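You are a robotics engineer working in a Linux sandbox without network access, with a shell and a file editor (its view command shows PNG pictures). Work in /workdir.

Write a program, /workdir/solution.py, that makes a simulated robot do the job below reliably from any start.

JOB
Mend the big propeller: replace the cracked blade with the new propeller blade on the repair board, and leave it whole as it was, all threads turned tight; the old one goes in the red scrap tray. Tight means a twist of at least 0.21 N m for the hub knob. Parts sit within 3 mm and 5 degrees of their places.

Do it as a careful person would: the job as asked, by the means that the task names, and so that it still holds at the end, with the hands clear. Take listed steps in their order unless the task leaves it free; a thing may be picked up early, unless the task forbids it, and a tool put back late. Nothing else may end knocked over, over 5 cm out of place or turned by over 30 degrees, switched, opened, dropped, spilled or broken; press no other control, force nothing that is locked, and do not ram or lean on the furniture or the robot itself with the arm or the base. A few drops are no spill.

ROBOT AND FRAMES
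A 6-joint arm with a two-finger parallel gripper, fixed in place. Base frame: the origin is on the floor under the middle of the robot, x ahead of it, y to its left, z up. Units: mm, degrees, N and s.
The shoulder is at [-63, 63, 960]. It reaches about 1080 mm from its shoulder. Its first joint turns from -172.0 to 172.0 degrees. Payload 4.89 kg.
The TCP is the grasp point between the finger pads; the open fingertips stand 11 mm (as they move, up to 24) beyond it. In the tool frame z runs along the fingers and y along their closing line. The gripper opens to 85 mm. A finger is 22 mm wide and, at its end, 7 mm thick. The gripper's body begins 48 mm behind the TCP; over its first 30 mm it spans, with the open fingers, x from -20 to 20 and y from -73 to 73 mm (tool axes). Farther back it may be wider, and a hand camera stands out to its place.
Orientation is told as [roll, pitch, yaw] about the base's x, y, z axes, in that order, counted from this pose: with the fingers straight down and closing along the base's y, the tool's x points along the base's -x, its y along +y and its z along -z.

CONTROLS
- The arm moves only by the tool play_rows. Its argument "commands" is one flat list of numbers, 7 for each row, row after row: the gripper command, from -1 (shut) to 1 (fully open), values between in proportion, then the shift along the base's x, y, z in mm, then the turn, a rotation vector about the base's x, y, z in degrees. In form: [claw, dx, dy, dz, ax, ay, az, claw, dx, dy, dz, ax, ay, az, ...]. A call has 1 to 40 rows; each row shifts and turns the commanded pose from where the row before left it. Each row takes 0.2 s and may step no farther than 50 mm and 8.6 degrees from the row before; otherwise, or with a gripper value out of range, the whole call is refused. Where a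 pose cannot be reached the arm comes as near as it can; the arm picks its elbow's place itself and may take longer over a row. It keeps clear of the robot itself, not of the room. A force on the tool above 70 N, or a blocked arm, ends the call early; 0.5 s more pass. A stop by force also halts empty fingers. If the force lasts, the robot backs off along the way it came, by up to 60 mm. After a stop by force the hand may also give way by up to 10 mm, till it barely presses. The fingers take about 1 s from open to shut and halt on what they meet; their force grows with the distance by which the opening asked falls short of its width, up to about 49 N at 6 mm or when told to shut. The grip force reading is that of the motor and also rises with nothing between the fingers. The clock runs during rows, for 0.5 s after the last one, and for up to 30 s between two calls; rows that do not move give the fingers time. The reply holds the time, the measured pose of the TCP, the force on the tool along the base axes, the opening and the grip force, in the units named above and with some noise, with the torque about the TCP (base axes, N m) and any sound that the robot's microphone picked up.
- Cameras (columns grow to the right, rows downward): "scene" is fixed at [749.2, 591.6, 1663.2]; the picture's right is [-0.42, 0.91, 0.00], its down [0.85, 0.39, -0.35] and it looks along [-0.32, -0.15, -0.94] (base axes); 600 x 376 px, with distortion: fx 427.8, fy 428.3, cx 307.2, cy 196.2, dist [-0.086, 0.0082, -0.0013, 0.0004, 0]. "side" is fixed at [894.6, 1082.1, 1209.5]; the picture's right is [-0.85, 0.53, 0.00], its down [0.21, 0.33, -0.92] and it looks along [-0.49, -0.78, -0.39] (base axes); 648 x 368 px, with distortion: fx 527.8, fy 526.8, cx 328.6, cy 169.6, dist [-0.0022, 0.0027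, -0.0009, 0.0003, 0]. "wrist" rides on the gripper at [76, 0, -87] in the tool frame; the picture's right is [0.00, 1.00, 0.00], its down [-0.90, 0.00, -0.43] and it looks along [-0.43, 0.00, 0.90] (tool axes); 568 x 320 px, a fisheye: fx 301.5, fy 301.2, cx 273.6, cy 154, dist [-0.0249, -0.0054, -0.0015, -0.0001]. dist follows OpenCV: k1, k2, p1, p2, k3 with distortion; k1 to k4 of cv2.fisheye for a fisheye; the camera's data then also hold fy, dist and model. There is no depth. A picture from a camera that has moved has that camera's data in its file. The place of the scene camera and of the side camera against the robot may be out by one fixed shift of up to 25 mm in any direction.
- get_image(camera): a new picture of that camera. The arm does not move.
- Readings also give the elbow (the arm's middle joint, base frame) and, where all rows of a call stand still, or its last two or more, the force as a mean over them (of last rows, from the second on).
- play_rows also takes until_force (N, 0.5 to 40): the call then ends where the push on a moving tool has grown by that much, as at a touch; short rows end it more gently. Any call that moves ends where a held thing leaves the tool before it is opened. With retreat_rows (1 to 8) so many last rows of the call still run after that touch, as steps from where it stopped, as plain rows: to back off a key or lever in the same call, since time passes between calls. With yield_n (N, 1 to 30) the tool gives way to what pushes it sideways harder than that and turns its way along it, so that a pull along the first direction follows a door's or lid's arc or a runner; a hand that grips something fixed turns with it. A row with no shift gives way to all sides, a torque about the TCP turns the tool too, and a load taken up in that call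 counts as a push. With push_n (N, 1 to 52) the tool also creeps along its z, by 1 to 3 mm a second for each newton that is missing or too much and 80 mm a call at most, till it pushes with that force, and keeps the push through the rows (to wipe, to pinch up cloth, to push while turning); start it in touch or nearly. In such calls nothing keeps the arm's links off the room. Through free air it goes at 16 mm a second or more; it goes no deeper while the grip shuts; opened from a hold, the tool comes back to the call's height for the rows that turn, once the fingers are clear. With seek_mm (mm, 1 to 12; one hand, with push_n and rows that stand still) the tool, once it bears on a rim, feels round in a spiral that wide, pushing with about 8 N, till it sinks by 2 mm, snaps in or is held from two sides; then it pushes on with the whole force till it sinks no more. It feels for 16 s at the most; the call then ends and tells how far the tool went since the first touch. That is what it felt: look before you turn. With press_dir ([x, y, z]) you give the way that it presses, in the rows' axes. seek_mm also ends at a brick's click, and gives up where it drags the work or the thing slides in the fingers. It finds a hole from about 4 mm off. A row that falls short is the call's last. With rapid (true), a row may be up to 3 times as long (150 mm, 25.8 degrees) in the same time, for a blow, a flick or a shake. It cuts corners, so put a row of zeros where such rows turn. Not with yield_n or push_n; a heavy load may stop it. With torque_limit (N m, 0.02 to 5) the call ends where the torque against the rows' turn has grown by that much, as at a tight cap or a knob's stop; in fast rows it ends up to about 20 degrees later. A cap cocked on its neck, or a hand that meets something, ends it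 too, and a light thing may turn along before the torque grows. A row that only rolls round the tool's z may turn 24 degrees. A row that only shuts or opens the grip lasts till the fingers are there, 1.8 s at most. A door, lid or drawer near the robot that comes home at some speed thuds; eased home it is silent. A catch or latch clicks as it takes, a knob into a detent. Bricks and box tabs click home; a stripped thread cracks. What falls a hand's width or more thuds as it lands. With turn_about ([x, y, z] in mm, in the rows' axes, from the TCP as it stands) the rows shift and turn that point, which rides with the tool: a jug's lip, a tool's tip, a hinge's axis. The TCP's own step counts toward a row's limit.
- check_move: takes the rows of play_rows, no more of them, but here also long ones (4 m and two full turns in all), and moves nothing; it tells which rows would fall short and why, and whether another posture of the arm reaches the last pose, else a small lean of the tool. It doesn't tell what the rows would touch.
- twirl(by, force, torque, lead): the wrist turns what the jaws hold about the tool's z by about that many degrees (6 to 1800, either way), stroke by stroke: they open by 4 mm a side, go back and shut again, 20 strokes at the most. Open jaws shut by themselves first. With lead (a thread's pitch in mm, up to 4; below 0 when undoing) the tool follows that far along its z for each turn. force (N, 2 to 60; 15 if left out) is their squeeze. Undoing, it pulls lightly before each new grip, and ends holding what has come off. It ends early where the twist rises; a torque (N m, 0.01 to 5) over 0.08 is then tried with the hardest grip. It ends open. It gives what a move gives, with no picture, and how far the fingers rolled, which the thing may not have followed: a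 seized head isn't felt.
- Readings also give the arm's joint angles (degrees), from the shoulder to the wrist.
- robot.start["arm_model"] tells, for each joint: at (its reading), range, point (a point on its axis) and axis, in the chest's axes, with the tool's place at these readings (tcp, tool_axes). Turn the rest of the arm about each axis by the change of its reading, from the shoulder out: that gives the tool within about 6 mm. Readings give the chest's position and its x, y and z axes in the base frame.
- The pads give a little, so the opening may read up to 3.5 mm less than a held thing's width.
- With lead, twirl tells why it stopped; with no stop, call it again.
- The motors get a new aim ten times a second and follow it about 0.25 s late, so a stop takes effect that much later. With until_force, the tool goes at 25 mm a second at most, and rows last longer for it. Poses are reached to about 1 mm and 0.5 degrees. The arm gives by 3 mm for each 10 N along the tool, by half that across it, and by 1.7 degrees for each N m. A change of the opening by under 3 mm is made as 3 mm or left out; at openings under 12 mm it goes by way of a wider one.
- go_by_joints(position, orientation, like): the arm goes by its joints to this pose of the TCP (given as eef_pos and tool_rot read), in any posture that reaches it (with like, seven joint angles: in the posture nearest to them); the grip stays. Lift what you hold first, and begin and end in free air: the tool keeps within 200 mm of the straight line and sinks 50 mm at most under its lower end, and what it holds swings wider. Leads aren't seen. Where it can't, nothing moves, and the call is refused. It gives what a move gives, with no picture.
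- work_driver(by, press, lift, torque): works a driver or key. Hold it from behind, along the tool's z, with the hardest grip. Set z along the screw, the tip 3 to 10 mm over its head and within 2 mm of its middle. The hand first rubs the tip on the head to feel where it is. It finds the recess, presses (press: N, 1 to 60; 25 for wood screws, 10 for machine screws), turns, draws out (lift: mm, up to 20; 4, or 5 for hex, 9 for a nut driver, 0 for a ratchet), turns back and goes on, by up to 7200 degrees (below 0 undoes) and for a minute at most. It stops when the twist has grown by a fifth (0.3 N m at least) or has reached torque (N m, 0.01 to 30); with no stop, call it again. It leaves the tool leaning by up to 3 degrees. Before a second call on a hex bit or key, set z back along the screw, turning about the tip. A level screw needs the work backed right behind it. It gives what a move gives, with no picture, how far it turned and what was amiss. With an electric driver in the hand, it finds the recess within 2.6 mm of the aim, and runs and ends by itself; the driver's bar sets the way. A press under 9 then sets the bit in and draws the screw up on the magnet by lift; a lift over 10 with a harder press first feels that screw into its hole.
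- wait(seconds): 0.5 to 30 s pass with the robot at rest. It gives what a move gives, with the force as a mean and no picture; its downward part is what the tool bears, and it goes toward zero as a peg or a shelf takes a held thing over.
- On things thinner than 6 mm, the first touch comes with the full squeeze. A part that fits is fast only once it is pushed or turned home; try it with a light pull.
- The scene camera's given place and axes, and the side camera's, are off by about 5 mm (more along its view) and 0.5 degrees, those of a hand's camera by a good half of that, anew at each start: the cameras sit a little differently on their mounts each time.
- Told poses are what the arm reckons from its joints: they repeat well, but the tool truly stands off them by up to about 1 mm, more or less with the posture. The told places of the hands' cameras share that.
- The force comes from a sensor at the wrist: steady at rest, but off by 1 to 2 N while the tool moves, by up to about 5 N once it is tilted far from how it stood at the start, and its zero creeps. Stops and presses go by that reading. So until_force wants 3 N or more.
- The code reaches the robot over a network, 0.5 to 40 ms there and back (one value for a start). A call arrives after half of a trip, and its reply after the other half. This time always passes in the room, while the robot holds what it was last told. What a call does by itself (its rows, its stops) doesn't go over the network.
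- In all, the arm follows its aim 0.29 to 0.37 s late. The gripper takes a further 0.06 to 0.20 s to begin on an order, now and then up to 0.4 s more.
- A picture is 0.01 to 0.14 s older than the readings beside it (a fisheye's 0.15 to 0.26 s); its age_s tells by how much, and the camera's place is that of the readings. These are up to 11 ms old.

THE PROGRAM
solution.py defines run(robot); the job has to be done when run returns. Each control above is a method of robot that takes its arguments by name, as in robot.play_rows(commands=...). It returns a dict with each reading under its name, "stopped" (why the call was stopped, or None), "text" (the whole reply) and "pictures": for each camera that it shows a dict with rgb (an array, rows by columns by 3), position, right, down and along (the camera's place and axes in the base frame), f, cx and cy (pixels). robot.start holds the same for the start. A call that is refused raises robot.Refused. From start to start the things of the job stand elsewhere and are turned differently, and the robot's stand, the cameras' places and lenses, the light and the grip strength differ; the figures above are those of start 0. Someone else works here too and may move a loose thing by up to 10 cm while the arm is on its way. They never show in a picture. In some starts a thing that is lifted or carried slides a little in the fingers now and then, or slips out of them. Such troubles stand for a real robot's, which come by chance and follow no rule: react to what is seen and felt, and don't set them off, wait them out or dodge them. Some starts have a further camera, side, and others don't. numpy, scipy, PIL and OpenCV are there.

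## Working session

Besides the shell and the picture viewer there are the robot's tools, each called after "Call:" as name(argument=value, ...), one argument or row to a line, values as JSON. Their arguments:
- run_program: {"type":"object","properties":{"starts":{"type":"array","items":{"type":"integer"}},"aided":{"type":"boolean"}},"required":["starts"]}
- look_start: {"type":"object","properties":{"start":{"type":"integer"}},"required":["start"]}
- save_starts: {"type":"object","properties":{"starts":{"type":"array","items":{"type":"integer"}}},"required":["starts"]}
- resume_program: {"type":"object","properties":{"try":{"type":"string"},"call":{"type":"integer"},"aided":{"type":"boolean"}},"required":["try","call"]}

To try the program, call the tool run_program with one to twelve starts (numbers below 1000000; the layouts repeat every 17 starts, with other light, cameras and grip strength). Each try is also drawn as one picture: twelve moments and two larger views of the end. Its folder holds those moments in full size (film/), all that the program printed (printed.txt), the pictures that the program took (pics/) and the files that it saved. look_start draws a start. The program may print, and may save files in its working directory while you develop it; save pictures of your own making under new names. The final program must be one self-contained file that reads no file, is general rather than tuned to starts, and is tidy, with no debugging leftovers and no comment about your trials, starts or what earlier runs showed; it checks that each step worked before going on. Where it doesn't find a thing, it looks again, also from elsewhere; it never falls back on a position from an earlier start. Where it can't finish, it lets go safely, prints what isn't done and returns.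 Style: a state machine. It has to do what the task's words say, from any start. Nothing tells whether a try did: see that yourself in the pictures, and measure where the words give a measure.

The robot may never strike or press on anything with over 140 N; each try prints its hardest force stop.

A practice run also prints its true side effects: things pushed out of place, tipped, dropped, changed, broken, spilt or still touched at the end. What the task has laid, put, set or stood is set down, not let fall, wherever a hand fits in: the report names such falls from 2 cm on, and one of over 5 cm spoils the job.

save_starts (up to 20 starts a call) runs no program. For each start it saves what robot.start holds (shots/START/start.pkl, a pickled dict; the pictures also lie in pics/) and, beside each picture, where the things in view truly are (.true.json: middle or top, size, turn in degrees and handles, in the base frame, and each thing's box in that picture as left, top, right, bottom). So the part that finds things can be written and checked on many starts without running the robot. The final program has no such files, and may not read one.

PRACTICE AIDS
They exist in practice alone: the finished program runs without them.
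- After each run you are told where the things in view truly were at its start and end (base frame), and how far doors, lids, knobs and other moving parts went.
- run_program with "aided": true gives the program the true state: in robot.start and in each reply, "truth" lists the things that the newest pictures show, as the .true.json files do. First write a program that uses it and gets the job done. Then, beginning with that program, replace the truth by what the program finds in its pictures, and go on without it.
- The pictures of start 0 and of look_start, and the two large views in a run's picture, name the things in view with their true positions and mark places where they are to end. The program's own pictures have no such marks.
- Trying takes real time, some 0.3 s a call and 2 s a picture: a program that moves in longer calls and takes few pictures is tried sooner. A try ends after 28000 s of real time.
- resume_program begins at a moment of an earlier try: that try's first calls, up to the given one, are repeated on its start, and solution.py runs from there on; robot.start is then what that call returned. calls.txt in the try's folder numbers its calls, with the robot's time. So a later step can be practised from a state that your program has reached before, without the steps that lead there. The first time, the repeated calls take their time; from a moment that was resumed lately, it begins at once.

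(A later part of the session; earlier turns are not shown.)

```bash
cd /workdir && sed -n 330,880p core.py
```

```text
def root_edges(eye):
    return holes("hole", ((-8, 2.85), (6, 2.85)), 4, eye)


def wing_edges(eye):
    edges = [("orange", *outline(np.vstack(WING[5:]), eye, 1.5))]
    for a, b in zip(WING[:5], WING[1:6]):
        edges.append(("either", *outline(
            np.vstack([a, b]), eye, 2.5, lambda x, y, z: (x > a[0, 0] + 1) & (x < b[0, 0] - 1))))
    return edges


def blade_edges(eye):
    rim = outline(ROOT_SOLID, eye, 2, lambda x, y, z: (x < 13) & (z * np.sign(eye[2]) > 3.9))
    return [("either", *rim)] + root_edges(eye) + wing_edges(eye)


def tray_edges(eye):
    return [("red", *outline(TRAY_SOLID, eye, 5))]


def grid(xs, ys, z):
    return np.array([(x, y, z) for x in xs for y in ys], float)


class Shape:
    """How a thing looks and how it is held.

    probes: (colour, weight, points); a weight below zero tells that the colour must not be there.
    anchors: points that a blob of the first probes' colour, about spot mm wide, may stand for.
    half: half the size of the block round the origin that the fingers take, and depth: how far
    their tips go past its middle.
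    """

    def __init__(self, solids, edges, probes, anchors, spot, yaws, half=(0, 0, 0), depth=0):
        self.solids, self.edges = solids, edges
        self.anchors, self.spot, self.yaws = anchors, spot, yaws
        self.half, self.width, self.depth = np.array(half), 2 * half[1], depth
        self.points = np.vstack([p for _, _, p in probes])
        self.colours = np.concatenate([np.full(len(p), c) for c, _, p in probes])
        self.weights = np.concatenate([np.full(len(p), w / len(p)) for _, w, p in probes])
        self.weights /= np.abs(self.weights).sum()
        self.boxes = [(s.min(0), s.max(0)) for s in solids]
        self.shell = np.vstack([box_points(box, 8) for box in self.boxes])
        self.middle = (self.shell.min(0) + self.shell.max(0)) / 2 * [1, 1, 0]


KNOB = Shape([KNOB_SOLID], knob_edges,
             [(RED, 1, np.vstack([circle(0, 0, 4, 5), circle(0, 0, 9, 10)])),
              (RED, -1, circle(0, 0, 21, 16))],
             [[0, 0, 0]], 20, [0], (13.5, 13.5, 7.5), 5.5)
YOKE = Shape([YOKE_SOLID], yoke_edges,
             [(BLUE, 2, grid((-38, -24, -9, 9, 24, 38), (-5, 0, 5), 1)),
              (BLUE, -1, np.vstack([grid(range(-40, 41, 16), (-16, 16), 0), grid((-48, 48), (-5, 5), 0)]))],
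             [[-24, 0, 0], [0, 0, 0], [24, 0, 0]], 12, range(0, 180, 12), (41, 9, 4.5), 3.2)
BLADE = Shape([ROOT_SOLID, np.vstack(WING)], blade_edges,
              [(ORANGE, 1, np.vstack([grid((139, 146), (-5, 0, 5), -4), grid((155,), (0,), -5)])),
               (ORANGE, -0.3, np.vstack([grid((140, 155), (-16, 16), -4), grid((168,), (-5, 5), -5)])),
               (DARK, 2, np.vstack([grid((-12, 0, 12, 28, 128), (-6, 6), 0),
                                    grid((45, 65, 85, 110), (-10, 0, 10), 0)])),
               (DARK, -1, np.vstack([grid((-10, 10, 130), (-17, 17), 0), grid((-24,), (-5, 5), 0),
                                     grid((45, 70, 110), (-23, 23), 0)]))],
              [[145, 0, -4]], 14, range(0, 360, 6), (16, 9, 4), 2.7)
TRAY = Shape([TRAY_SOLID], tray_edges,
             [(RED, 1, grid((-96, -65, -30, 30, 65, 96), (-31, 31), 15)),
              (RED, -1, np.vstack([grid(range(-90, 91, 36), (-54, 54), 12), grid((-121, 121), (-25, 0, 25), 12)]))],
             [[-55, 0, 15], [0, 0, 15], [55, 0, 15]], 55, range(0, 180, 8))
PROPELLER = Shape([YOKE_SOLID], hub_edges,
                  [(RED, 1, circle(0, 16, 7, 8)), (RED, -0.5, circle(0, 12, 26, 10)),
                   (BLUE, 1.5, grid((-37, -24, 24, 37), (-4, 4), 3)),
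                   (DARK, 1, grid((-145, -120, -90, -60, 60, 90, 120, 145), (-5, 5), -9)),
                   (ORANGE, 1, grid((-175, -165, 165, 175), (-3, 3), -13))],
                  [[0, 0, 15]], 20, range(0, 180, 5))
SHAPES = {"knob": KNOB, "yoke": YOKE, "new blade": BLADE, "cracked blade": BLADE,
          "sound blade": BLADE, "tray": TRAY}


# ---------------------------------------------------------------- finding things by colour

def likeness(sights, shape, origins, axes):
    """How well the colours fit the shape at each of many poses, from -1 to 1.

    sights: pairs of a view and the mask of its pixels that count.
    """
    points = origins[:, None] + shape.points @ axes.transpose(0, 2, 1)
    total = 0.0
    for view, mask in sights:
        rows, columns = view.index(points)
        total += ((2 * view.colours[rows, columns, shape.colours] - 1) * mask[rows, columns]) @ shape.weights
    return total / len(sights)


def polish(sights, shape, pose, spread):
    """The pose near the given one at which the colours fit best, and how well they do."""
    random, spread = np.random.default_rng(0), np.array(spread, float)
    pivot = shape.points.mean(0)
    for _ in range(9):
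        steps = random.normal(size=(250, 6)) * spread
        axes = pose.R @ turn(steps[:, 3:])
        scores = likeness(sights, shape, pose.out(pivot + steps[:, :3]) - axes @ pivot, axes)
        best = np.argsort(-scores)[:20]
        pose = pose.moved(*pivot).moved(*steps[best].mean(0)).moved(*-pivot)
        spread = 0.4 * spread + 0.6 * steps[best].std(0)
    return float(scores[best].mean()), pose


def blobs(view, mask, shape, z):
    """The pixels that lie best within patches of the shape's leading colour."""
    size = 2 * int(shape.spot * view.focus[0] / max(abs(view.pose.p[2] - z), 60) / 2.6) + 1
    patch = cv2.GaussianBlur(view.colours[..., shape.colours[0]] * mask, (0, 0), max(size / 3, 1))
    peaks = (patch >= cv2.dilate(patch, np.ones((size + 2, size + 2)))) & (patch > 0.3)
    rows, columns = np.nonzero(peaks)
    found = []
    for i in np.argsort(-patch[rows, columns]):
        pixel = np.array([columns[i], rows[i]], float)
        if len(found) < 60 and all(np.abs(pixel - other).max() > size for other in found):
            found.append(pixel)
    return np.array(found)


def spot(sights, shape, heights, spread, near=None, radius=np.inf, count=5):
    """Likely poses of the shape in the sights, the best first, each with its likeness."""
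    seeds = [view.on_plane(pixels, z) for view, mask in sights
             for pixels in [blobs(view, mask, shape, np.mean(heights))] if len(pixels) for z in heights]
    seeds = np.vstack(seeds + [np.zeros((0, 3))])
    if near is not None:
        seeds = seeds[np.linalg.norm(seeds[:, :2] - near[:2], axis=1) < radius]
    if not len(seeds):
        return []
    origins, axes, scores = [], [], []
    for yaw, anchor in product(shape.yaws, shape.anchors):
        R = turn([0, 0, yaw])
        origins.append(seeds - R @ anchor)
        axes.append(np.broadcast_to(R, (len(seeds), 3, 3)))
        scores.append(likeness(sights, shape, origins[-1], axes[-1]))
    origins, axes, scores = np.vstack(origins), np.vstack(axes), np.concatenate(scores)
    found = []
    while len(found) < count and scores.max() > 0:
        i = scores.argmax()
        found.append(polish(sights, shape, Pose(origins[i], axes[i]), spread))
        scores[np.linalg.norm(origins - origins[i], axis=1) < 25] = 0
    return sorted(found, key=lambda item: -item[0])


def crack_marks(view, pose):
    """The share of a blade's face that thin bright lines take up."""
    xs, ys = np.meshgrid(np.arange(40, 125, 0.7), np.arange(-9, 9.1, 0.7))
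    face = view.sample("either", view.project(pose.out(np.dstack([xs, ys, 0.3 * ys + 1 - xs / 50]))))
    ridges = cv2.morphologyEx(face, cv2.MORPH_TOPHAT, np.ones((9, 9), np.uint8))
    return float(np.mean(ridges > 35))


def shows_hole(view, pose):
    """Whether that face of the knob which looks towards the camera has the threaded hole."""
    z = 7.5 * np.sign(pose.into(view.pose.p)[2])
    middle, ring = (view.sample("either", view.project(pose.out(points))[None])
                    for points in (grid(range(-2, 3), range(-2, 3), z), circle(0, z, 8, 16)))
    return middle.min() < 0.55 * np.median(ring)


# ---------------------------------------------------------------- measuring things by their edges

def find_edges(view, pose, edges, span):
    """For the model's edge points: the nearby picture edge, its normal and a weight."""
    found = [(np.zeros((0, 3)), np.zeros((0, 2)), np.zeros((0, 2)), np.zeros(0))]
    for channel, points, tangents in edges(pose.into(view.pose.p)):
        seen = view.open[view.index(pose.out(points))] > 0
        if not seen.any():
            continue
        points, tangents = points[seen], tangents[seen]
        pixels = view.project(pose.out(points))
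        along = view.project(pose.out(points + 0.1 * tangents)) - pixels
        along /= np.linalg.norm(along, axis=1)[:, None] + 1e-12
        normals = np.c_[along[:, 1], -along[:, 0]]
        steps = np.arange(-span - 1, span + 1.01, 0.5)
        line = pixels[:, None] + normals[:, None] * steps[:, None]
        profile = np.mean([view.sample(channel, line + k * along[:, None]) for k in (-0.8, 0, 0.8)], 0)
        slope = profile[:, :-2] - profile[:, 2:]
        if channel == "either":
            slope = np.abs(slope)
        before, here, after, steps = slope[:, :-2], slope[:, 1:-1], slope[:, 2:], steps[2:-2]
        peak = (here >= before) & (here >= after)
        pick = np.argmax(np.where(peak, here * np.exp(-0.5 * (steps / span) ** 2), -1), 1)
        a, b, c, peak = (m[np.arange(len(pick)), pick] for m in (before, here, after, peak))
        offset = steps[pick] + 0.25 * np.clip((a - c) / np.minimum(a - 2 * b + c, -1e-6), -1, 1)
        found.append((points, pixels + normals * offset[:, None], normals, peak * ramp(b, 2, 10)))
    return [np.concatenate(column) for column in zip(*found)]


def adjust(views, edges, pose, spread, spans=(8, 5, 3, 2, 2), mount=None):
    """Fit a shape's pose to the views, and with mount given also the hand camera's mounting.

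    spread: how far x, y, z, roll, pitch and yaw may be off. Returns the share of the model's
    edge points that a picture edge bears out, the pose and the mounting.
    """
    calibrate = mount is not None
    scale = np.r_[spread, [4, 4, 6, 0.4, 0.4, 0.4] if calibrate else []] + 1e-6
    x = np.r_[np.zeros(6), mount if calibrate else []] / scale

    def state(x):
        values = x * scale
        return pose.moved(*values[:6]), [v.told.moved(*values[6:]) if calibrate else v.pose for v in views]

    def misses(x):
        thing, cameras = state(x)
        return np.concatenate([((view.project(thing.out(points), camera) - pixels) * normals).sum(1)
                               for view, camera, (points, pixels, normals, _) in zip(views, cameras, found)])

    for span in spans:
        thing, cameras = state(x)
        for view, camera in zip(views, cameras):
            view.pose = camera
        found = [find_edges(view, thing, edges, span) for view in views]
        strength = np.concatenate([item[3] for item in found])
        if len(strength) < 12:
            return 0.0, pose, mount
        miss = misses(x)
        slopes = np.stack([(misses(x + d) - miss) * 1e3 for d in 1e-3 * np.eye(len(x))], 1)
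        step = np.zeros(len(x))
        for i in range(6):
            weights = strength / (1 + ((miss + slopes @ step) / max(0.4, span / 4 * (1 - i / 8))) ** 2)
            weighted = slopes.T * weights
            step = np.linalg.solve(weighted @ slopes + np.eye(len(x)), -weighted @ miss - x)
        x = x + step
    return float(np.mean(strength * (np.abs(misses(x)) < 1))), state(x)[0], (x * scale)[6:]


# ---------------------------------------------------------------- the arm

class Arm:
    """Moves the hand's frame and keeps track of the commanded pose."""

    def __init__(self, robot):
        self.robot, self.claw, self.load = robot, 1.0, None
        self.take(robot.start)

    def take(self, reply):
        """Start from a reply after which the commanded pose is not known."""
        self.reply, self.readings, self.still = reply, 1, False
        self.aim = self.pose

    @property
    def pose(self):
        return Pose(self.reply["eef_pos"], euler(self.reply["tool_rot"]))

    @property
    def gap(self):
        return self.reply["finger_gap"]

    def wrist_zero(self, pose):
        """The hand's yaw at which the last joint stands in the middle of its range."""
        now = self.pose.p
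        swing = np.degrees(np.arctan2(pose.p[1], pose.p[0]) - np.arctan2(now[1], now[0]))
        return self.reply["joint angles"][0] + wrap(swing)

    def can_turn_to(self, pose):
        return abs(wrap(pose.yaw - self.wrist_zero(pose))) < 163

    def path(self, goal, step, swing=7.5):
        """Poses from the commanded one to goal, turning the way that the last joint allows."""
        joints, zero = self.reply["joint angles"], self.wrist_zero(goal)
        start, end = self.aim.angles, goal.angles
        start[2] = joints[0] - joints[-1] + wrap(start[2] - joints[0] + joints[-1])
        end[2] = start[2] + wrap(end[2] - start[2])
        if abs(end[2] - zero) > 168 and abs(end[2] - start[2]) > 5:
            end[2] = zero + wrap(end[2] - zero)
        count = 1 + int(np.ceil(max(1, np.linalg.norm(goal.p - self.aim.p) / step, np.abs(end - start).sum() / swing)))
        return [Pose(p, euler(angles))
                for p, angles in zip(np.linspace(self.aim.p, goal.p, count), np.linspace(start, end, count))]

    def rows_to(self, goal, step):
        poses = self.path(goal, step)
        return [[self.claw, *(b.p - a.p), *Rotation.from_matrix(b.R @ a.R.T).as_rotvec(degrees=True)]
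                for a, b in zip(poses, poses[1:])]

    def reaches(self, goal):
        """Whether the arm can go to goal, with a little to spare."""
        beyond = Pose(goal.p + 4 * outwards(goal), goal.R)
        commands = [float(number) for row in self.rows_to(beyond, 50)[:40] for number in row]
        return "would fall short" not in self.robot.check_move(commands=commands)

    def play(self, rows, **options):
        for i in range(0, len(rows), 40):
            commands = [float(number) for row in rows[i:i + 40] for number in row]
            self.reply = self.robot.play_rows(commands=commands, **options)
            if self.reply["stopped"]:
                break
        why = self.reply["stopped"] or ""
        if "left the tool" in why or (self.load and self.gap < 4):
            self.load = None
            self.take(self.reply)
            raise Setback("the part slipped out of the fingers")
        return why

    def move(self, goal, step=40, touch=None):
        """Go straight to goal. With touch, stop at so many N and tell whether that happened."""
        start = self.aim
        why = self.play(self.rows_to(goal, step), **({"until_force": touch} if touch else {}))
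        self.still = False
        if why and touch and "as much as was asked" in why:
            way = goal.p - start.p
            self.aim = between(start, goal, (self.pose.p - start.p) @ way / max(way @ way, 1e-9))
            return True
        miss = goal.inverse() @ self.pose
        if why or np.linalg.norm(miss.p) > 8 or miss.rotation > 5:
            self.take(self.reply)
            raise Setback("the arm did not get to its goal " + why)
        self.aim = goal
        if np.linalg.norm(self.reply["wrist_force"]) < 2.5:
            self.readings += 1
            self.aim = between(goal, self.pose, 1 / min(self.readings, 8))
        return False

    def hold(self, rows=2, **options):
        self.play([[self.claw, 0, 0, 0, 0, 0, 0]] * rows, **options)
        self.still = True

    def open(self, gap):
        self.claw, self.load = min(2 * gap / 85 - 1, 1.0), None
        self.hold(4)

    def grip(self, *widths):
        """Shut the fingers and tell whether they hold something within these widths.

        A thing that may turn between the jaws has two widths, and the hand gives way to it.
        """
        self.claw = -1.0
        if np.ptp(widths):
            self.hold(6, yield_n=8)
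            self.take(self.reply)
        else:
            self.hold(5)
        self.load = self.gap if min(widths) - 3.5 < self.gap < max(widths) + 2 else None
        return self.load is not None

    def twirl(self, **options):
        self.take(self.robot.twirl(**options))
        self.claw, self.load = 2 * self.gap / 85 - 1, None
        return self.reply["stopped"] or ""

    def look(self, mount):
        if not self.still:
            self.hold()
        return View(self.robot.get_image(camera="wrist")["pictures"]["wrist"], mount, self.pose, self.gap)


# ---------------------------------------------------------------- the job

TRAVEL_Z = 58           # the empty hand travels so high over the hub's frame
LEAN = ([-42, -28], [42, 52])   # the least and the most roll and pitch of the hand near the board
PARKING = {KNOB: (40, 140), YOKE: (-30, 140), BLADE: (-40, 80)}   # along and before the hub's line
PITCH = 1.0             # of the knob's thread
TIGHT = 0.32            # the twist that the knob is tightened with
SWING = 1.6             # a blade's middle may lie so far off the hub's line
TRIES = 14              # for each state
LOOKOUTS = [(0, 130, 200, False), (-150, 130, 130, False), (150, 130, 130, False),
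            (-40, -20, 100, True), (140, -20, 100, True), (-220, -20, 100, True), (0, 260, 200, False)]


class Mender:
    """The state machine. Each state is a method that returns the name of the next state."""

    def __init__(self, robot):
        self.robot, self.arm = robot, Arm(robot)
        self.visits = Counter()     # how often each state was entered
        self.snags = Counter()      # how often the fingers met something on their way round a part
        self.mount = np.zeros(6)    # correction of the hand camera's told pose
        self.hub = None
        self.front = 1              # the sign of the hub's y towards the robot
        self.places = {}            # where each thing was last seen or put
        self.mounted = set()        # the parts known to sit in their seats on the hub
        self.fixed = []             # further blocks to keep clear of
        self.survey_view = None     # the board from above, for finding bare places
        self.held, self.grip = None, None   # the held part's name and its pose in the hand

    def run(self):
        state = "survey"
        while state != "done":
            self.visits[state] += 1
            if self.visits[state] > TRIES:
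                return self.give_up(state)
            try:
                state = getattr(self, state)()
            except (Setback, self.robot.Refused) as why:
                print(f"{state}: {why}")
                self.regain()
        print("The propeller is mended.")

    def regain(self):
        """After a setback: lay down what is still held and lift the hand clear."""
        for lay_down in (self.lay_aside, self.lay_aside, self.lower_here, None):
            try:
                if self.arm.load and lay_down:
                    lay_down()
                if self.held:
                    self.places[self.held], self.held = self.arm.pose @ self.grip, None
                if self.hub is not None:
                    self.arm.open(max(self.arm.gap + 4, 20))
                    self.rise()
                return
            except (Setback, self.robot.Refused) as why:
                print(f"clearing the hand: {why}")

    def give_up(self, state):
        self.regain()
        print(f"Not done: the job stopped at '{state.replace('_', ' ')}'; this and all later steps are left.")

    # ------------------------------------------------------------ states

    def survey(self):
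        """Find the propeller, tell its blades apart, calibrate the camera and find the rest."""
        self.set_hub(self.find_propeller())
        self.calibrate()
        self.mounted, self.fixed = {"knob", "yoke", "cracked blade", "sound blade"}, []
        self.places = {name: self.seat(name) for name in self.mounted}
        self.survey_view = self.overview(0)
        for name in ("tray", "new blade"):
            self.search(name, self.survey_view) or self.locate(name)
        spare = self.places["new blade"]
        if spare.p[2] - self.board > 11:
            self.fixed = [(spare, *box) for box in BLADE_RESTS]
        return "unscrew_knob"

    def unscrew_knob(self):
        if not self.knob_on_stud():
            return "park_knob"
        self.measure_hub(hub_edges, 30)
        self.go_round_knob()
        for _ in range(7):
            why = self.arm.twirl(by=-1800, force=15, lead=-PITCH)
            if "come off" in why and self.arm.grip(KNOB.width):
                self.take_over("knob", Pose([0, 0, KNOB.depth - finger_reach(KNOB.width)]))
                self.arm.move(self.arm.aim.raised(8), 4)
                self.lay_aside()
                return "park_knob"
            if why:
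                break
            self.centre_on_hub()
        raise Setback("the knob did not come off" + (why and ": " + why))

    def park_knob(self):
        return "park_yoke" if self.park("knob") else "park_knob"

    def park_yoke(self):
        return "scrap_blade" if self.park("yoke") else "park_yoke"

    def scrap_blade(self):
        self.locate("tray")
        if "cracked blade" in self.mounted:
            self.measure_hub(plate_edges(9), 76)
        else:
            self.locate("cracked blade")
            if self.in_tray():
                return "fit_blade"
        self.pick("cracked blade")
        if self.grip.R[2, 2] < 0:
            self.grip = self.grip.moved(roll=180)
        if not self.plain_grip(20):
            self.lay_aside()
            return "scrap_blade"
        for _ in range(3):
            goal = self.place_in_tray()
            self.carry(goal)
            if not self.still_there("tray"):
                self.locate("tray")
            elif self.set_down(goal):
                return "scrap_blade"
        raise Setback("the blade did not go into the tray")

    def fit_blade(self):
        if self.seated("new blade"):
            return "fit_yoke"
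        covered = np.linalg.norm(self.places["new blade"].p - self.seat("new blade").p) < 45
        if not (covered or self.measure_hub(plate_edges(40), 70)):
            raise Setback("the hub's pins are not to be seen")
        if self.fetch("new blade"):
            self.insert(PINS_Z - PLATE_Z)
        return "fit_blade"

    def fit_yoke(self):
        if self.seated("yoke"):
            return "fit_knob"
        self.measure_hub(plate_edges(9), 76)
        if self.fetch("yoke"):
            self.insert(STUD_Z + YOKE.half[2])
        return "fit_yoke"

    def fit_knob(self):
        if self.knob_on_stud():
            return "tighten_knob"
        if not self.measure_hub(yoke_edges, 30) and not self.seated("yoke"):
            return "fit_yoke"
        if not self.fetch("knob"):
            return "fit_knob"
        on_stud = self.hub.moved(z=STUD_Z + KNOB.half[2])
        self.carry(on_stud, 7)
        self.measure_grip()
        if np.abs(self.grip.p[:2]).max() > 2:
            raise Setback("the knob sits off the middle of the fingers")
        self.arm.move(self.hand_for(on_stud.raised(5)), 5)
        if not self.arm.move(self.hand_for(on_stud.raised(-6)), 1, touch=5):
            raise Setback("the knob did not meet the stud")
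        self.arm.twirl(by=900, force=15, lead=PITCH, torque=TIGHT)
        self.held, self.places["knob"] = None, on_stud.raised(-2.5)
        return "tighten_knob"

    def tighten_knob(self):
        if self.arm.pose.p[2] > self.over_knob(0, 9).p[2]:
            if not self.knob_on_stud():
                return "fit_knob"
            self.go_round_knob()
        for _ in range(4):
            self.centre_on_hub()
            why = self.arm.twirl(by=900, force=15, lead=PITCH, torque=TIGHT)
            if why:
                break
        self.arm.open(42)
        if not self.knob_on_stud():
            return "fit_knob"
        tight, rise = "torque" in why, self.knob_top() - self.hub.p[2] - KNOB_TOP_Z
        if tight and rise < 1.2:
            return "check"
        print(f"tighten_knob: the knob stands {rise:.1f} mm high and is {'tight' if tight else 'loose'}")
        return "unscrew_knob" if tight or rise > 5 else "tighten_knob"

    def check(self):
        self.measure_hub(hub_edges, 30)
        if max(abs(self.blade_swing(name)) for name in ("new blade", "sound blade")) > SWING:
            return "straighten_blades"
        self.locate("tray")
        self.locate("cracked blade")
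        if not self.in_tray():
            return "scrap_blade"
        self.look_from(self.hub.moved(y=80 * self.front, z=140))
        return "done"

    def straighten_blades(self):
        """Ease the knob and let the jaws, wider than the blade, push each blade into line."""
        self.go_round_knob()
        self.arm.twirl(by=-120, force=30, lead=-PITCH)
        for name in ("new blade", "sound blade"):
            for gap in (26, 24, 22.5):
                if abs(self.blade_swing(name)) < 0.7:
                    break
                seat = self.seat(name).moved(yaw=0.2).moved(133, 0, finger_reach(gap) - 12)
                self.travel(self.reachable(seat, 0), 50)
                if self.arm.move(self.reachable(seat, 0), 5, touch=4):
                    raise Setback(f"the fingers did not get round the {name}")
                self.arm.open(gap)
                self.arm.open(50)
        return "tighten_knob"
```

```bash
cd /workdir && sed -n 880,1200p core.py
```

```text
        return "tighten_knob"

    # ------------------------------------------------------------ where things are

    @property
    def board(self):
        return self.hub.p[2] + BOARD_Z

    def seat(self, name):
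        return self.hub @ SEATS[name]

    def seated(self, name, height=0):
        """Look for the part and tell whether it is in its seat, or at most so much higher."""
        miss = self.seat(name).inverse() @ self.locate(name)
        miss.p[2] -= np.clip(miss.p[2], -1.5, height)
        if np.linalg.norm(miss.p) < 2 and (miss.tilt < 10 if name == "knob" else miss.rotation < 4):
            self.mounted.add(name)
        return name in self.mounted

    def knob_on_stud(self):
        return self.seated("knob", 8)

    def place_in_tray(self):
        tray = self.places["tray"]
        return level(tray.p, tray.yaw).moved(-BLADE.middle[0], 0, 10)

    def in_tray(self):
        points = self.places["tray"].into(self.places["cracked blade"].out(np.vstack(BLADE.solids)))
        return bool((np.abs(points[:, :2]) < [107, 40]).all() and points[:, 2].max() < 27)

    def blocks(self, but=None):
        """All that stands on the board, as boxes."""
        wall = sorted([-46 * self.front, -55 * self.front])
        blocks = [(self.hub, *box) for box in STAND] + self.fixed
        blocks.append((self.hub, [-300, wall[0], BOARD_Z], [300, wall[1], BOARD_Z + 22]))
        for name, pose in self.places.items():
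            if name != but:
                blocks += [(pose, *box) for box in (TRAY_BOXES if name == "tray" else SHAPES[name].boxes)]
        return blocks

    def sights(self, views, name):
        """The views, without the pixels of known things that look like the one named."""
        alike = {"knob": ["tray"], "tray": ["knob"], "yoke": []}.get(
            name, [other for other in SHAPES if SHAPES[other] is BLADE and other != name])
        solids = [self.places[other].out(solid) for other in alike if other in self.places
                  for solid in SHAPES[other].solids]
        if name == "yoke":
            solids.append(self.hub.out(slab(-40, 40, 17, PLATE_Z - 5, PLATE_Z, 1)))
        return [(view, view.without(solids)) for view in views]

    # ------------------------------------------------------------ looking

    def look(self):
        """A picture from the hand, in which a held part does not count."""
        view = self.arm.look(self.mount)
        if self.held:
            view.open = view.without([(view.hand @ self.grip).out(solid) for solid in SHAPES[self.held].solids])
        return view

    def look_from(self, hand):
        """A picture from this pose of the hand, or from as near to it as the arm reaches."""
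        self.rise()
        for shortfall in (0, 12, 25, 45, 70, 100, 150):
            nearer = Pose(hand.p - shortfall * outwards(hand), hand.R)
            if self.arm.reaches(nearer):
                self.travel(nearer)
                break
        return self.look()

    def facing_board(self, x, y, z):
        """A hand pose over the hub's frame (y towards the robot) with the camera on the robot's side."""
        return self.hub.moved(x, y * self.front, z, yaw=-90 * self.front)

    def overview(self, number):
        x, y, z, lengthwise = LOOKOUTS[number]
        if not self.held and self.arm.gap < 80:
            self.rise()
            self.arm.open(85)
        if lengthwise:
            return self.look_from(self.reachable(self.hub.moved(x, y * self.front, z), 0))
        return self.look_from(self.facing_board(x, y, z))

    def find_propeller(self):
        """The hub's frame, roughly: from the room's cameras first, then from the hand's."""
        start, heights = self.arm.pose, np.arange(600, 1001, 20)
        self.arm.open(85)
        for attempt in range(6):
            pictures = self.robot.start["pictures"]
            if attempt:
                swing = turn([0, 0, (0, 25, -25, 50, -50, 0)[attempt]])
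                self.arm.move(Pose(swing @ start.p + 60 * UP, swing @ start.R))
                views = [self.arm.look(self.mount)] + [
                    View(self.robot.get_image(camera=name)["pictures"][name]) for name in pictures if name != "wrist"]
            else:
                views = [View(picture) for name, picture in pictures.items() if name != "wrist"]
            found = [item for view in views
                     for item in spot([(view, view.open)], PROPELLER, heights, [4, 4, 10, 0, 0, 2], count=3)]
            for score, rough in sorted(found, key=lambda item: -item[0])[:2]:
                if score < 0.45:
                    break
                self.set_hub(rough)
                views = [self.look_from(self.facing_board(x, 40, 200)) for x in (-70, 70)]
                seen = spot([(view, view.open) for view in views], PROPELLER, rough.p[2] + np.arange(-90, 91, 6),
                            [3, 3, 5, 0, 0, 1.5], rough.p, 130, 2)
                if seen and seen[0][0] > 0.7:
                    return seen[0][1]
        self.hub = None
        raise Setback("the propeller is not to be seen")

    def set_hub(self, pose):
        self.hub = level(pose.p, pose.yaw)
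        self.front = 1 if self.hub.into([0, 0, 0])[1] > 0 else -1

    def calibrate(self):
        """Measure the hub and the camera's mounting together, from all round and by one touch."""
        views = [self.look_from(self.facing_board(x, 0, 95)) for x in (-105, 105)]
        _, pose = polish([(view, view.open) for view in views], PROPELLER, self.hub, [3, 3, 6, 0, 0, 1])
        marks = [np.mean([crack_marks(view, pose.moved(yaw=yaw) @ SEATS["new blade"])
                          for view in views if abs(pose.moved(yaw=yaw).into(view.pose.p)[0] - 105) < 60])
                 for yaw in (0, 180)]
        if max(marks) < 0.02 + 2 * min(marks):
            raise Setback("the cracked blade cannot be told from the sound one")
        self.set_hub(pose.moved(yaw=180 * int(np.argmax(marks))))
        self.fit_mount(views, 8, (16, 12, 8, 5, 3, 2))
        views += [self.look_from(self.hub.moved(x, 0, z, yaw=yaw))
                  for x, z, yaw in ((-25, 62, 180), (0, 58, -90 * self.front), (60, 120, 0), (15, 58, 0))]
        self.fit_mount(views, 8, (24, 18, 12, 8, 5, 3, 2))
        self.hub = self.hub.at_height(self.knob_top() - KNOB_TOP_Z)
        self.fit_mount(views, 0, (10, 6, 4, 3, 2, 2))

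    def fit_mount(self, views, height_spread, spans):
        score, pose, mount = adjust(views, hub_edges, self.hub, [10, 10, height_spread, 0, 0, 3], spans, self.mount)
        if score < 0.7:
            raise Setback("the hub does not show clearly")
        self.set_hub(pose)
        self.mount = mount

    def knob_top(self):
        """The height of the knob on the hub, felt with shut fingers."""
        seated = self.hub.moved(z=KNOB_TOP_Z + finger_reach(0))
        self.travel(seated.raised(25), 0)
        if not self.arm.move(seated.raised(-22), 2, touch=4):
            raise Setback("the knob is not on the hub")
        self.arm.move(self.arm.aim.raised(-1.2))
        top = self.arm.pose.p[2] - finger_reach(0)
        self.rise()
        return top

    def measure_hub(self, edges, x):
        """Look at the hub from x along it and follow a small shift of the stand."""
        for shift, height in ((0, TRAVEL_Z), (-12, TRAVEL_Z + 20)):
            view = self.look_from(self.hub.moved(x + shift, 0, height))
            score, pose, _ = adjust([view], edges, self.hub, [2, 2, 0, 0, 0, 0.3])
            if score > 0.65:
                self.hub = pose
                self.places.update({name: self.seat(name) for name in self.mounted - {"knob"}})
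                return True
        return False

    def blade_swing(self, name):
        """How far the middle of a mounted blade lies off the hub's line."""
        seat = self.seat(name)
        if self.arm.gap < 45:
            self.rise()
            self.arm.open(50)
        for x in (105, 85):
            view = self.look_from(self.reachable(seat.moved(x).at_height(self.hub.p[2] + TRAVEL_Z), 0))
            score, pose, _ = adjust([view], wing_edges, seat, [1, 0.2, 0.2, 0, 0, 2], (12, 8, 5, 3, 2))
            if score > 0.5:
                return seat.into(pose.out(BLADE.middle))[1]
        raise Setback(f"the {name} does not show on the hub")

    def locate(self, name):
        """Measure a thing's pose: where it was last, or else wherever it can be spotted."""
        last = self.places.pop(name, None)
        self.mounted.discard(name)
        if last is not None and self.inspect(name, last):
            return self.places[name]
        for number in range(len(LOOKOUTS)):
            if self.search(name, self.overview(number)):
                return self.places[name]
        raise Setback(f"the {name} is not to be found")

    def candidates(self, name, views, near, radius):
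        shape = SHAPES[name]
        heights = self.board + np.array([15] if shape is TRAY else [-5, 6, 16, 28, 40, 52, 64])
        spread = [5, 5, 0, 0, 0, 3] if shape is TRAY else [4, 3, 4, 0, 5, 3]
        found = spot(self.sights(views, name), shape, heights, spread, near, radius)
        return [pose for score, pose in found if score > 0.25]

    def search(self, name, view):
        """Inspect what looks like the thing in an overview; tell whether it was found."""
        guesses = self.candidates(name, [view], self.hub.out([0, 70 * self.front, 0]), 400)
        guesses = [guess for guess in guesses if self.hub.into(guess.p)[1] * self.front > -120]
        return any(self.inspect(name, guess) for guess in guesses[:2])

    def inspect(self, name, guess):
        """Look at a thing closely from two sides; note its pose if it is there."""
        shape = SHAPES[name]
        guess = self.canonical(name, guess)
        middle = level(guess.out([60 if shape is BLADE else 0, 0, 0]), guess.yaw)
        middle = middle.at_height(self.hub.p[2] + TRAVEL_Z)
        if shape is TRAY:
            spread, views = [6, 6, 1, 0, 0, 3], [self.look_from(self.reachable(middle.moved(z=25), 0))]
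        else:
            side = self.hub.moved(yaw=-90 * self.front).yaw
            across = min((middle.moved(yaw=yaw) for yaw in (90, -90)), key=lambda p: abs(wrap(p.yaw - side)))
            spread = [4, 4, 4, 8, 4, 4]
            views = [self.look_from(self.reachable(across, 5)), self.look_from(self.reachable(middle, 0))]
        sights, fits = self.sights(views, name), []
        for start in [guess] + self.candidates(name, views, middle.p, 160 if shape is BLADE else 70)[:3]:
            for attitude in self.attitudes(name, start):
                score, pose, _ = adjust(views, shape.edges, attitude, spread)
                colours = likeness(sights, shape, pose.p[None], pose.R[None])[0]
                overturned = name == "new blade" and pose.R[2, 2] < 0
                fits.append((score - 0.15 * overturned if colours > 0.15 else 0, pose))
        score, pose = max(fits, key=lambda fit: fit[0])
        if score < 0.45 or (name == "new blade" and crack_marks(views[0], pose) > 0.03):
            return False
        pose = self.canonical(name, pose)
        if pose.tilt < 12:
            flat_score, flat, _ = adjust(views, shape.edges, level(pose.p, pose.yaw), [2, 2, 2, 0, 0, 2], (4, 3, 2))
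            pose = flat if flat_score > score - 0.1 else pose
        self.places[name] = self.knob_way_up(pose, views[0]) if name == "knob" else pose
        return True

    def knob_way_up(self, pose, view):
        """The knob's pose with z towards its top, told by the hole in its underside."""
        if pose.tilt > 55:
            axis = level(pose.p, pose.moved(pitch=90).yaw).at_height(self.hub.p[2] + TRAVEL_Z)
            hand = max((axis.moved(yaw=yaw).moved(-70) for yaw in (0, 180)),
                       key=lambda hand: self.hub.into(hand.p)[1] * self.front + 300 * self.arm.can_turn_to(hand))
            self.arm.open(70)
            view = self.look_from(hand)
            pose = adjust([view], knob_edges, pose, [2, 2, 1, 0, 0, 0])[1]
        return pose.moved(roll=180) if shows_hole(view, pose) == (pose.into(view.pose.p)[2] > 0) else pose

    def still_there(self, name):
        """From where the hand is: tell whether a thing lies where it was seen, and follow a small shift."""
        shape = SHAPES[name]
        score, pose, _ = adjust([self.look()], shape.edges, self.places[name], [2, 2, 0, 0, 0, 2 * (shape is not KNOB)])
        if score > 0.45:
            self.places[name] = pose
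        return score > 0.25

    def reachable(self, hand, ahead):
        """The hand pose, or its opposite if the wrist cannot turn to it, moved so far ahead."""
        return (hand if self.arm.can_turn_to(hand) else hand.moved(yaw=180)).moved(ahead)

    @staticmethod
    def attitudes(name, pose):
        """The ways in which a thing may lie at this pose."""
        if name == "knob":
            slants = [(0, 0), *product(range(0, 180, 30), [90]), *product(range(0, 360, 90), [35])]
            return [level(pose.p, yaw).moved(pitch=pitch) for yaw, pitch in slants]
        rolls = {"tray": [0], "yoke": [0, 45, -45, 90]}.get(name, [0, 35, -35, 180])
        return [pose.moved(roll=roll) for roll in rolls]

    def canonical(self, name, pose):
        """Of the poses that look the same, the one most like the hub's.

        A yoke on its side is taken to have rolled away from the stand. A slanted knob has its y level.
        """
        away = self.hub.R[:, 1] * np.sign(self.hub.into(pose.p)[1])
        if name in ("yoke", "knob") and pose.R[:, 2] @ (UP + 0.5 * away) < 0:
            pose = pose.moved(roll=180)
        if name == "knob" and pose.tilt > 12:
            return pose.moved(yaw=np.degrees(np.arctan2(pose.R[2, 1], pose.R[2, 0])))
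        yaws = {"knob": range(0, 360, 2), "yoke": (0, 180), "tray": (0, 180)}.get(name, (0,))
        return max((pose.moved(yaw=yaw) for yaw in yaws), key=lambda p: p.R[:, 0] @ self.hub.R[:, 0])

    def measure_grip(self):
        """See how a part that is held the plain way sits in the fingers now."""
        if not self.plain_grip(20):
            return
        shape, view = SHAPES[self.held], self.arm.look(self.mount)
        edges = root_edges if shape is BLADE else shape.edges
        spread = {YOKE: [2, 0.5, 2, 0, 3, 0.3], KNOB: [1.5, 0.5, 1.5, 0, 0, 0], BLADE: [1, 0.5, 0.7, 0, 2, 0]}[shape]
        score, pose, _ = adjust([view], edges, view.hand @ self.grip, spread, (6, 4, 3, 2))
        if score > 0.5:
            self.grip = view.hand.inverse() @ pose

    # ------------------------------------------------------------ moving the hand

    def above(self, hand):
        """The hand drawn back along its fingers to the height for travelling."""
        return hand.moved(z=max(self.hub.p[2] + TRAVEL_Z - hand.p[2], 0) / hand.R[2, 2])

    def rise(self):
        if self.arm.aim.p[2] < self.hub.p[2] + TRAVEL_Z - 1:
            self.arm.move(self.above(self.arm.aim), 20)

    def travel(self, goal, gap=None):
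        """Go clear over everything to above goal, with the fingers opened to gap."""
        self.rise()
        if gap is not None:
            self.arm.open(gap)
        goal = self.above(goal)
        if self.arm.aim.p[2] > goal.p[2] + 150:
            self.arm.move(goal.raised(100))
        self.arm.move(goal, 20 if self.held else 40)

    def has_room(self, hand, points, blocks, room):
        """Whether points of the hand keep room from the blocks on its way down, and the arm gets there."""
        (roll, pitch, _), top = hand.angles, self.above(hand)
        if not (np.clip([roll, pitch], *np.add(LEAN, [[-3], [3]])) == [roll, pitch]).all():
            return False
        return (self.arm.can_turn_to(hand)
                and all(distance_to(blocks, between(hand, top, share).out(points)) > room
                        for share in (0, 0.08, 0.16, 0.25, 0.35, 0.5, 0.7))
                and self.arm.reaches(top))

    def over_knob(self, yaw, rise):
        height = SEATS["knob"].p[2] + rise - KNOB.depth + finger_reach(KNOB.width)
        return level(self.hub.p + height * UP, yaw)

    def go_round_knob(self):
        rise = np.clip(self.places["knob"].p[2] - self.seat("knob").p[2] - 0.5, 0, 7)
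        self.travel(self.over_knob(self.hub.yaw, rise), 42)
        if self.arm.move(self.over_knob(self.hub.yaw, rise), 5, touch=8):
            raise Setback("the fingers did not get round the knob")
```

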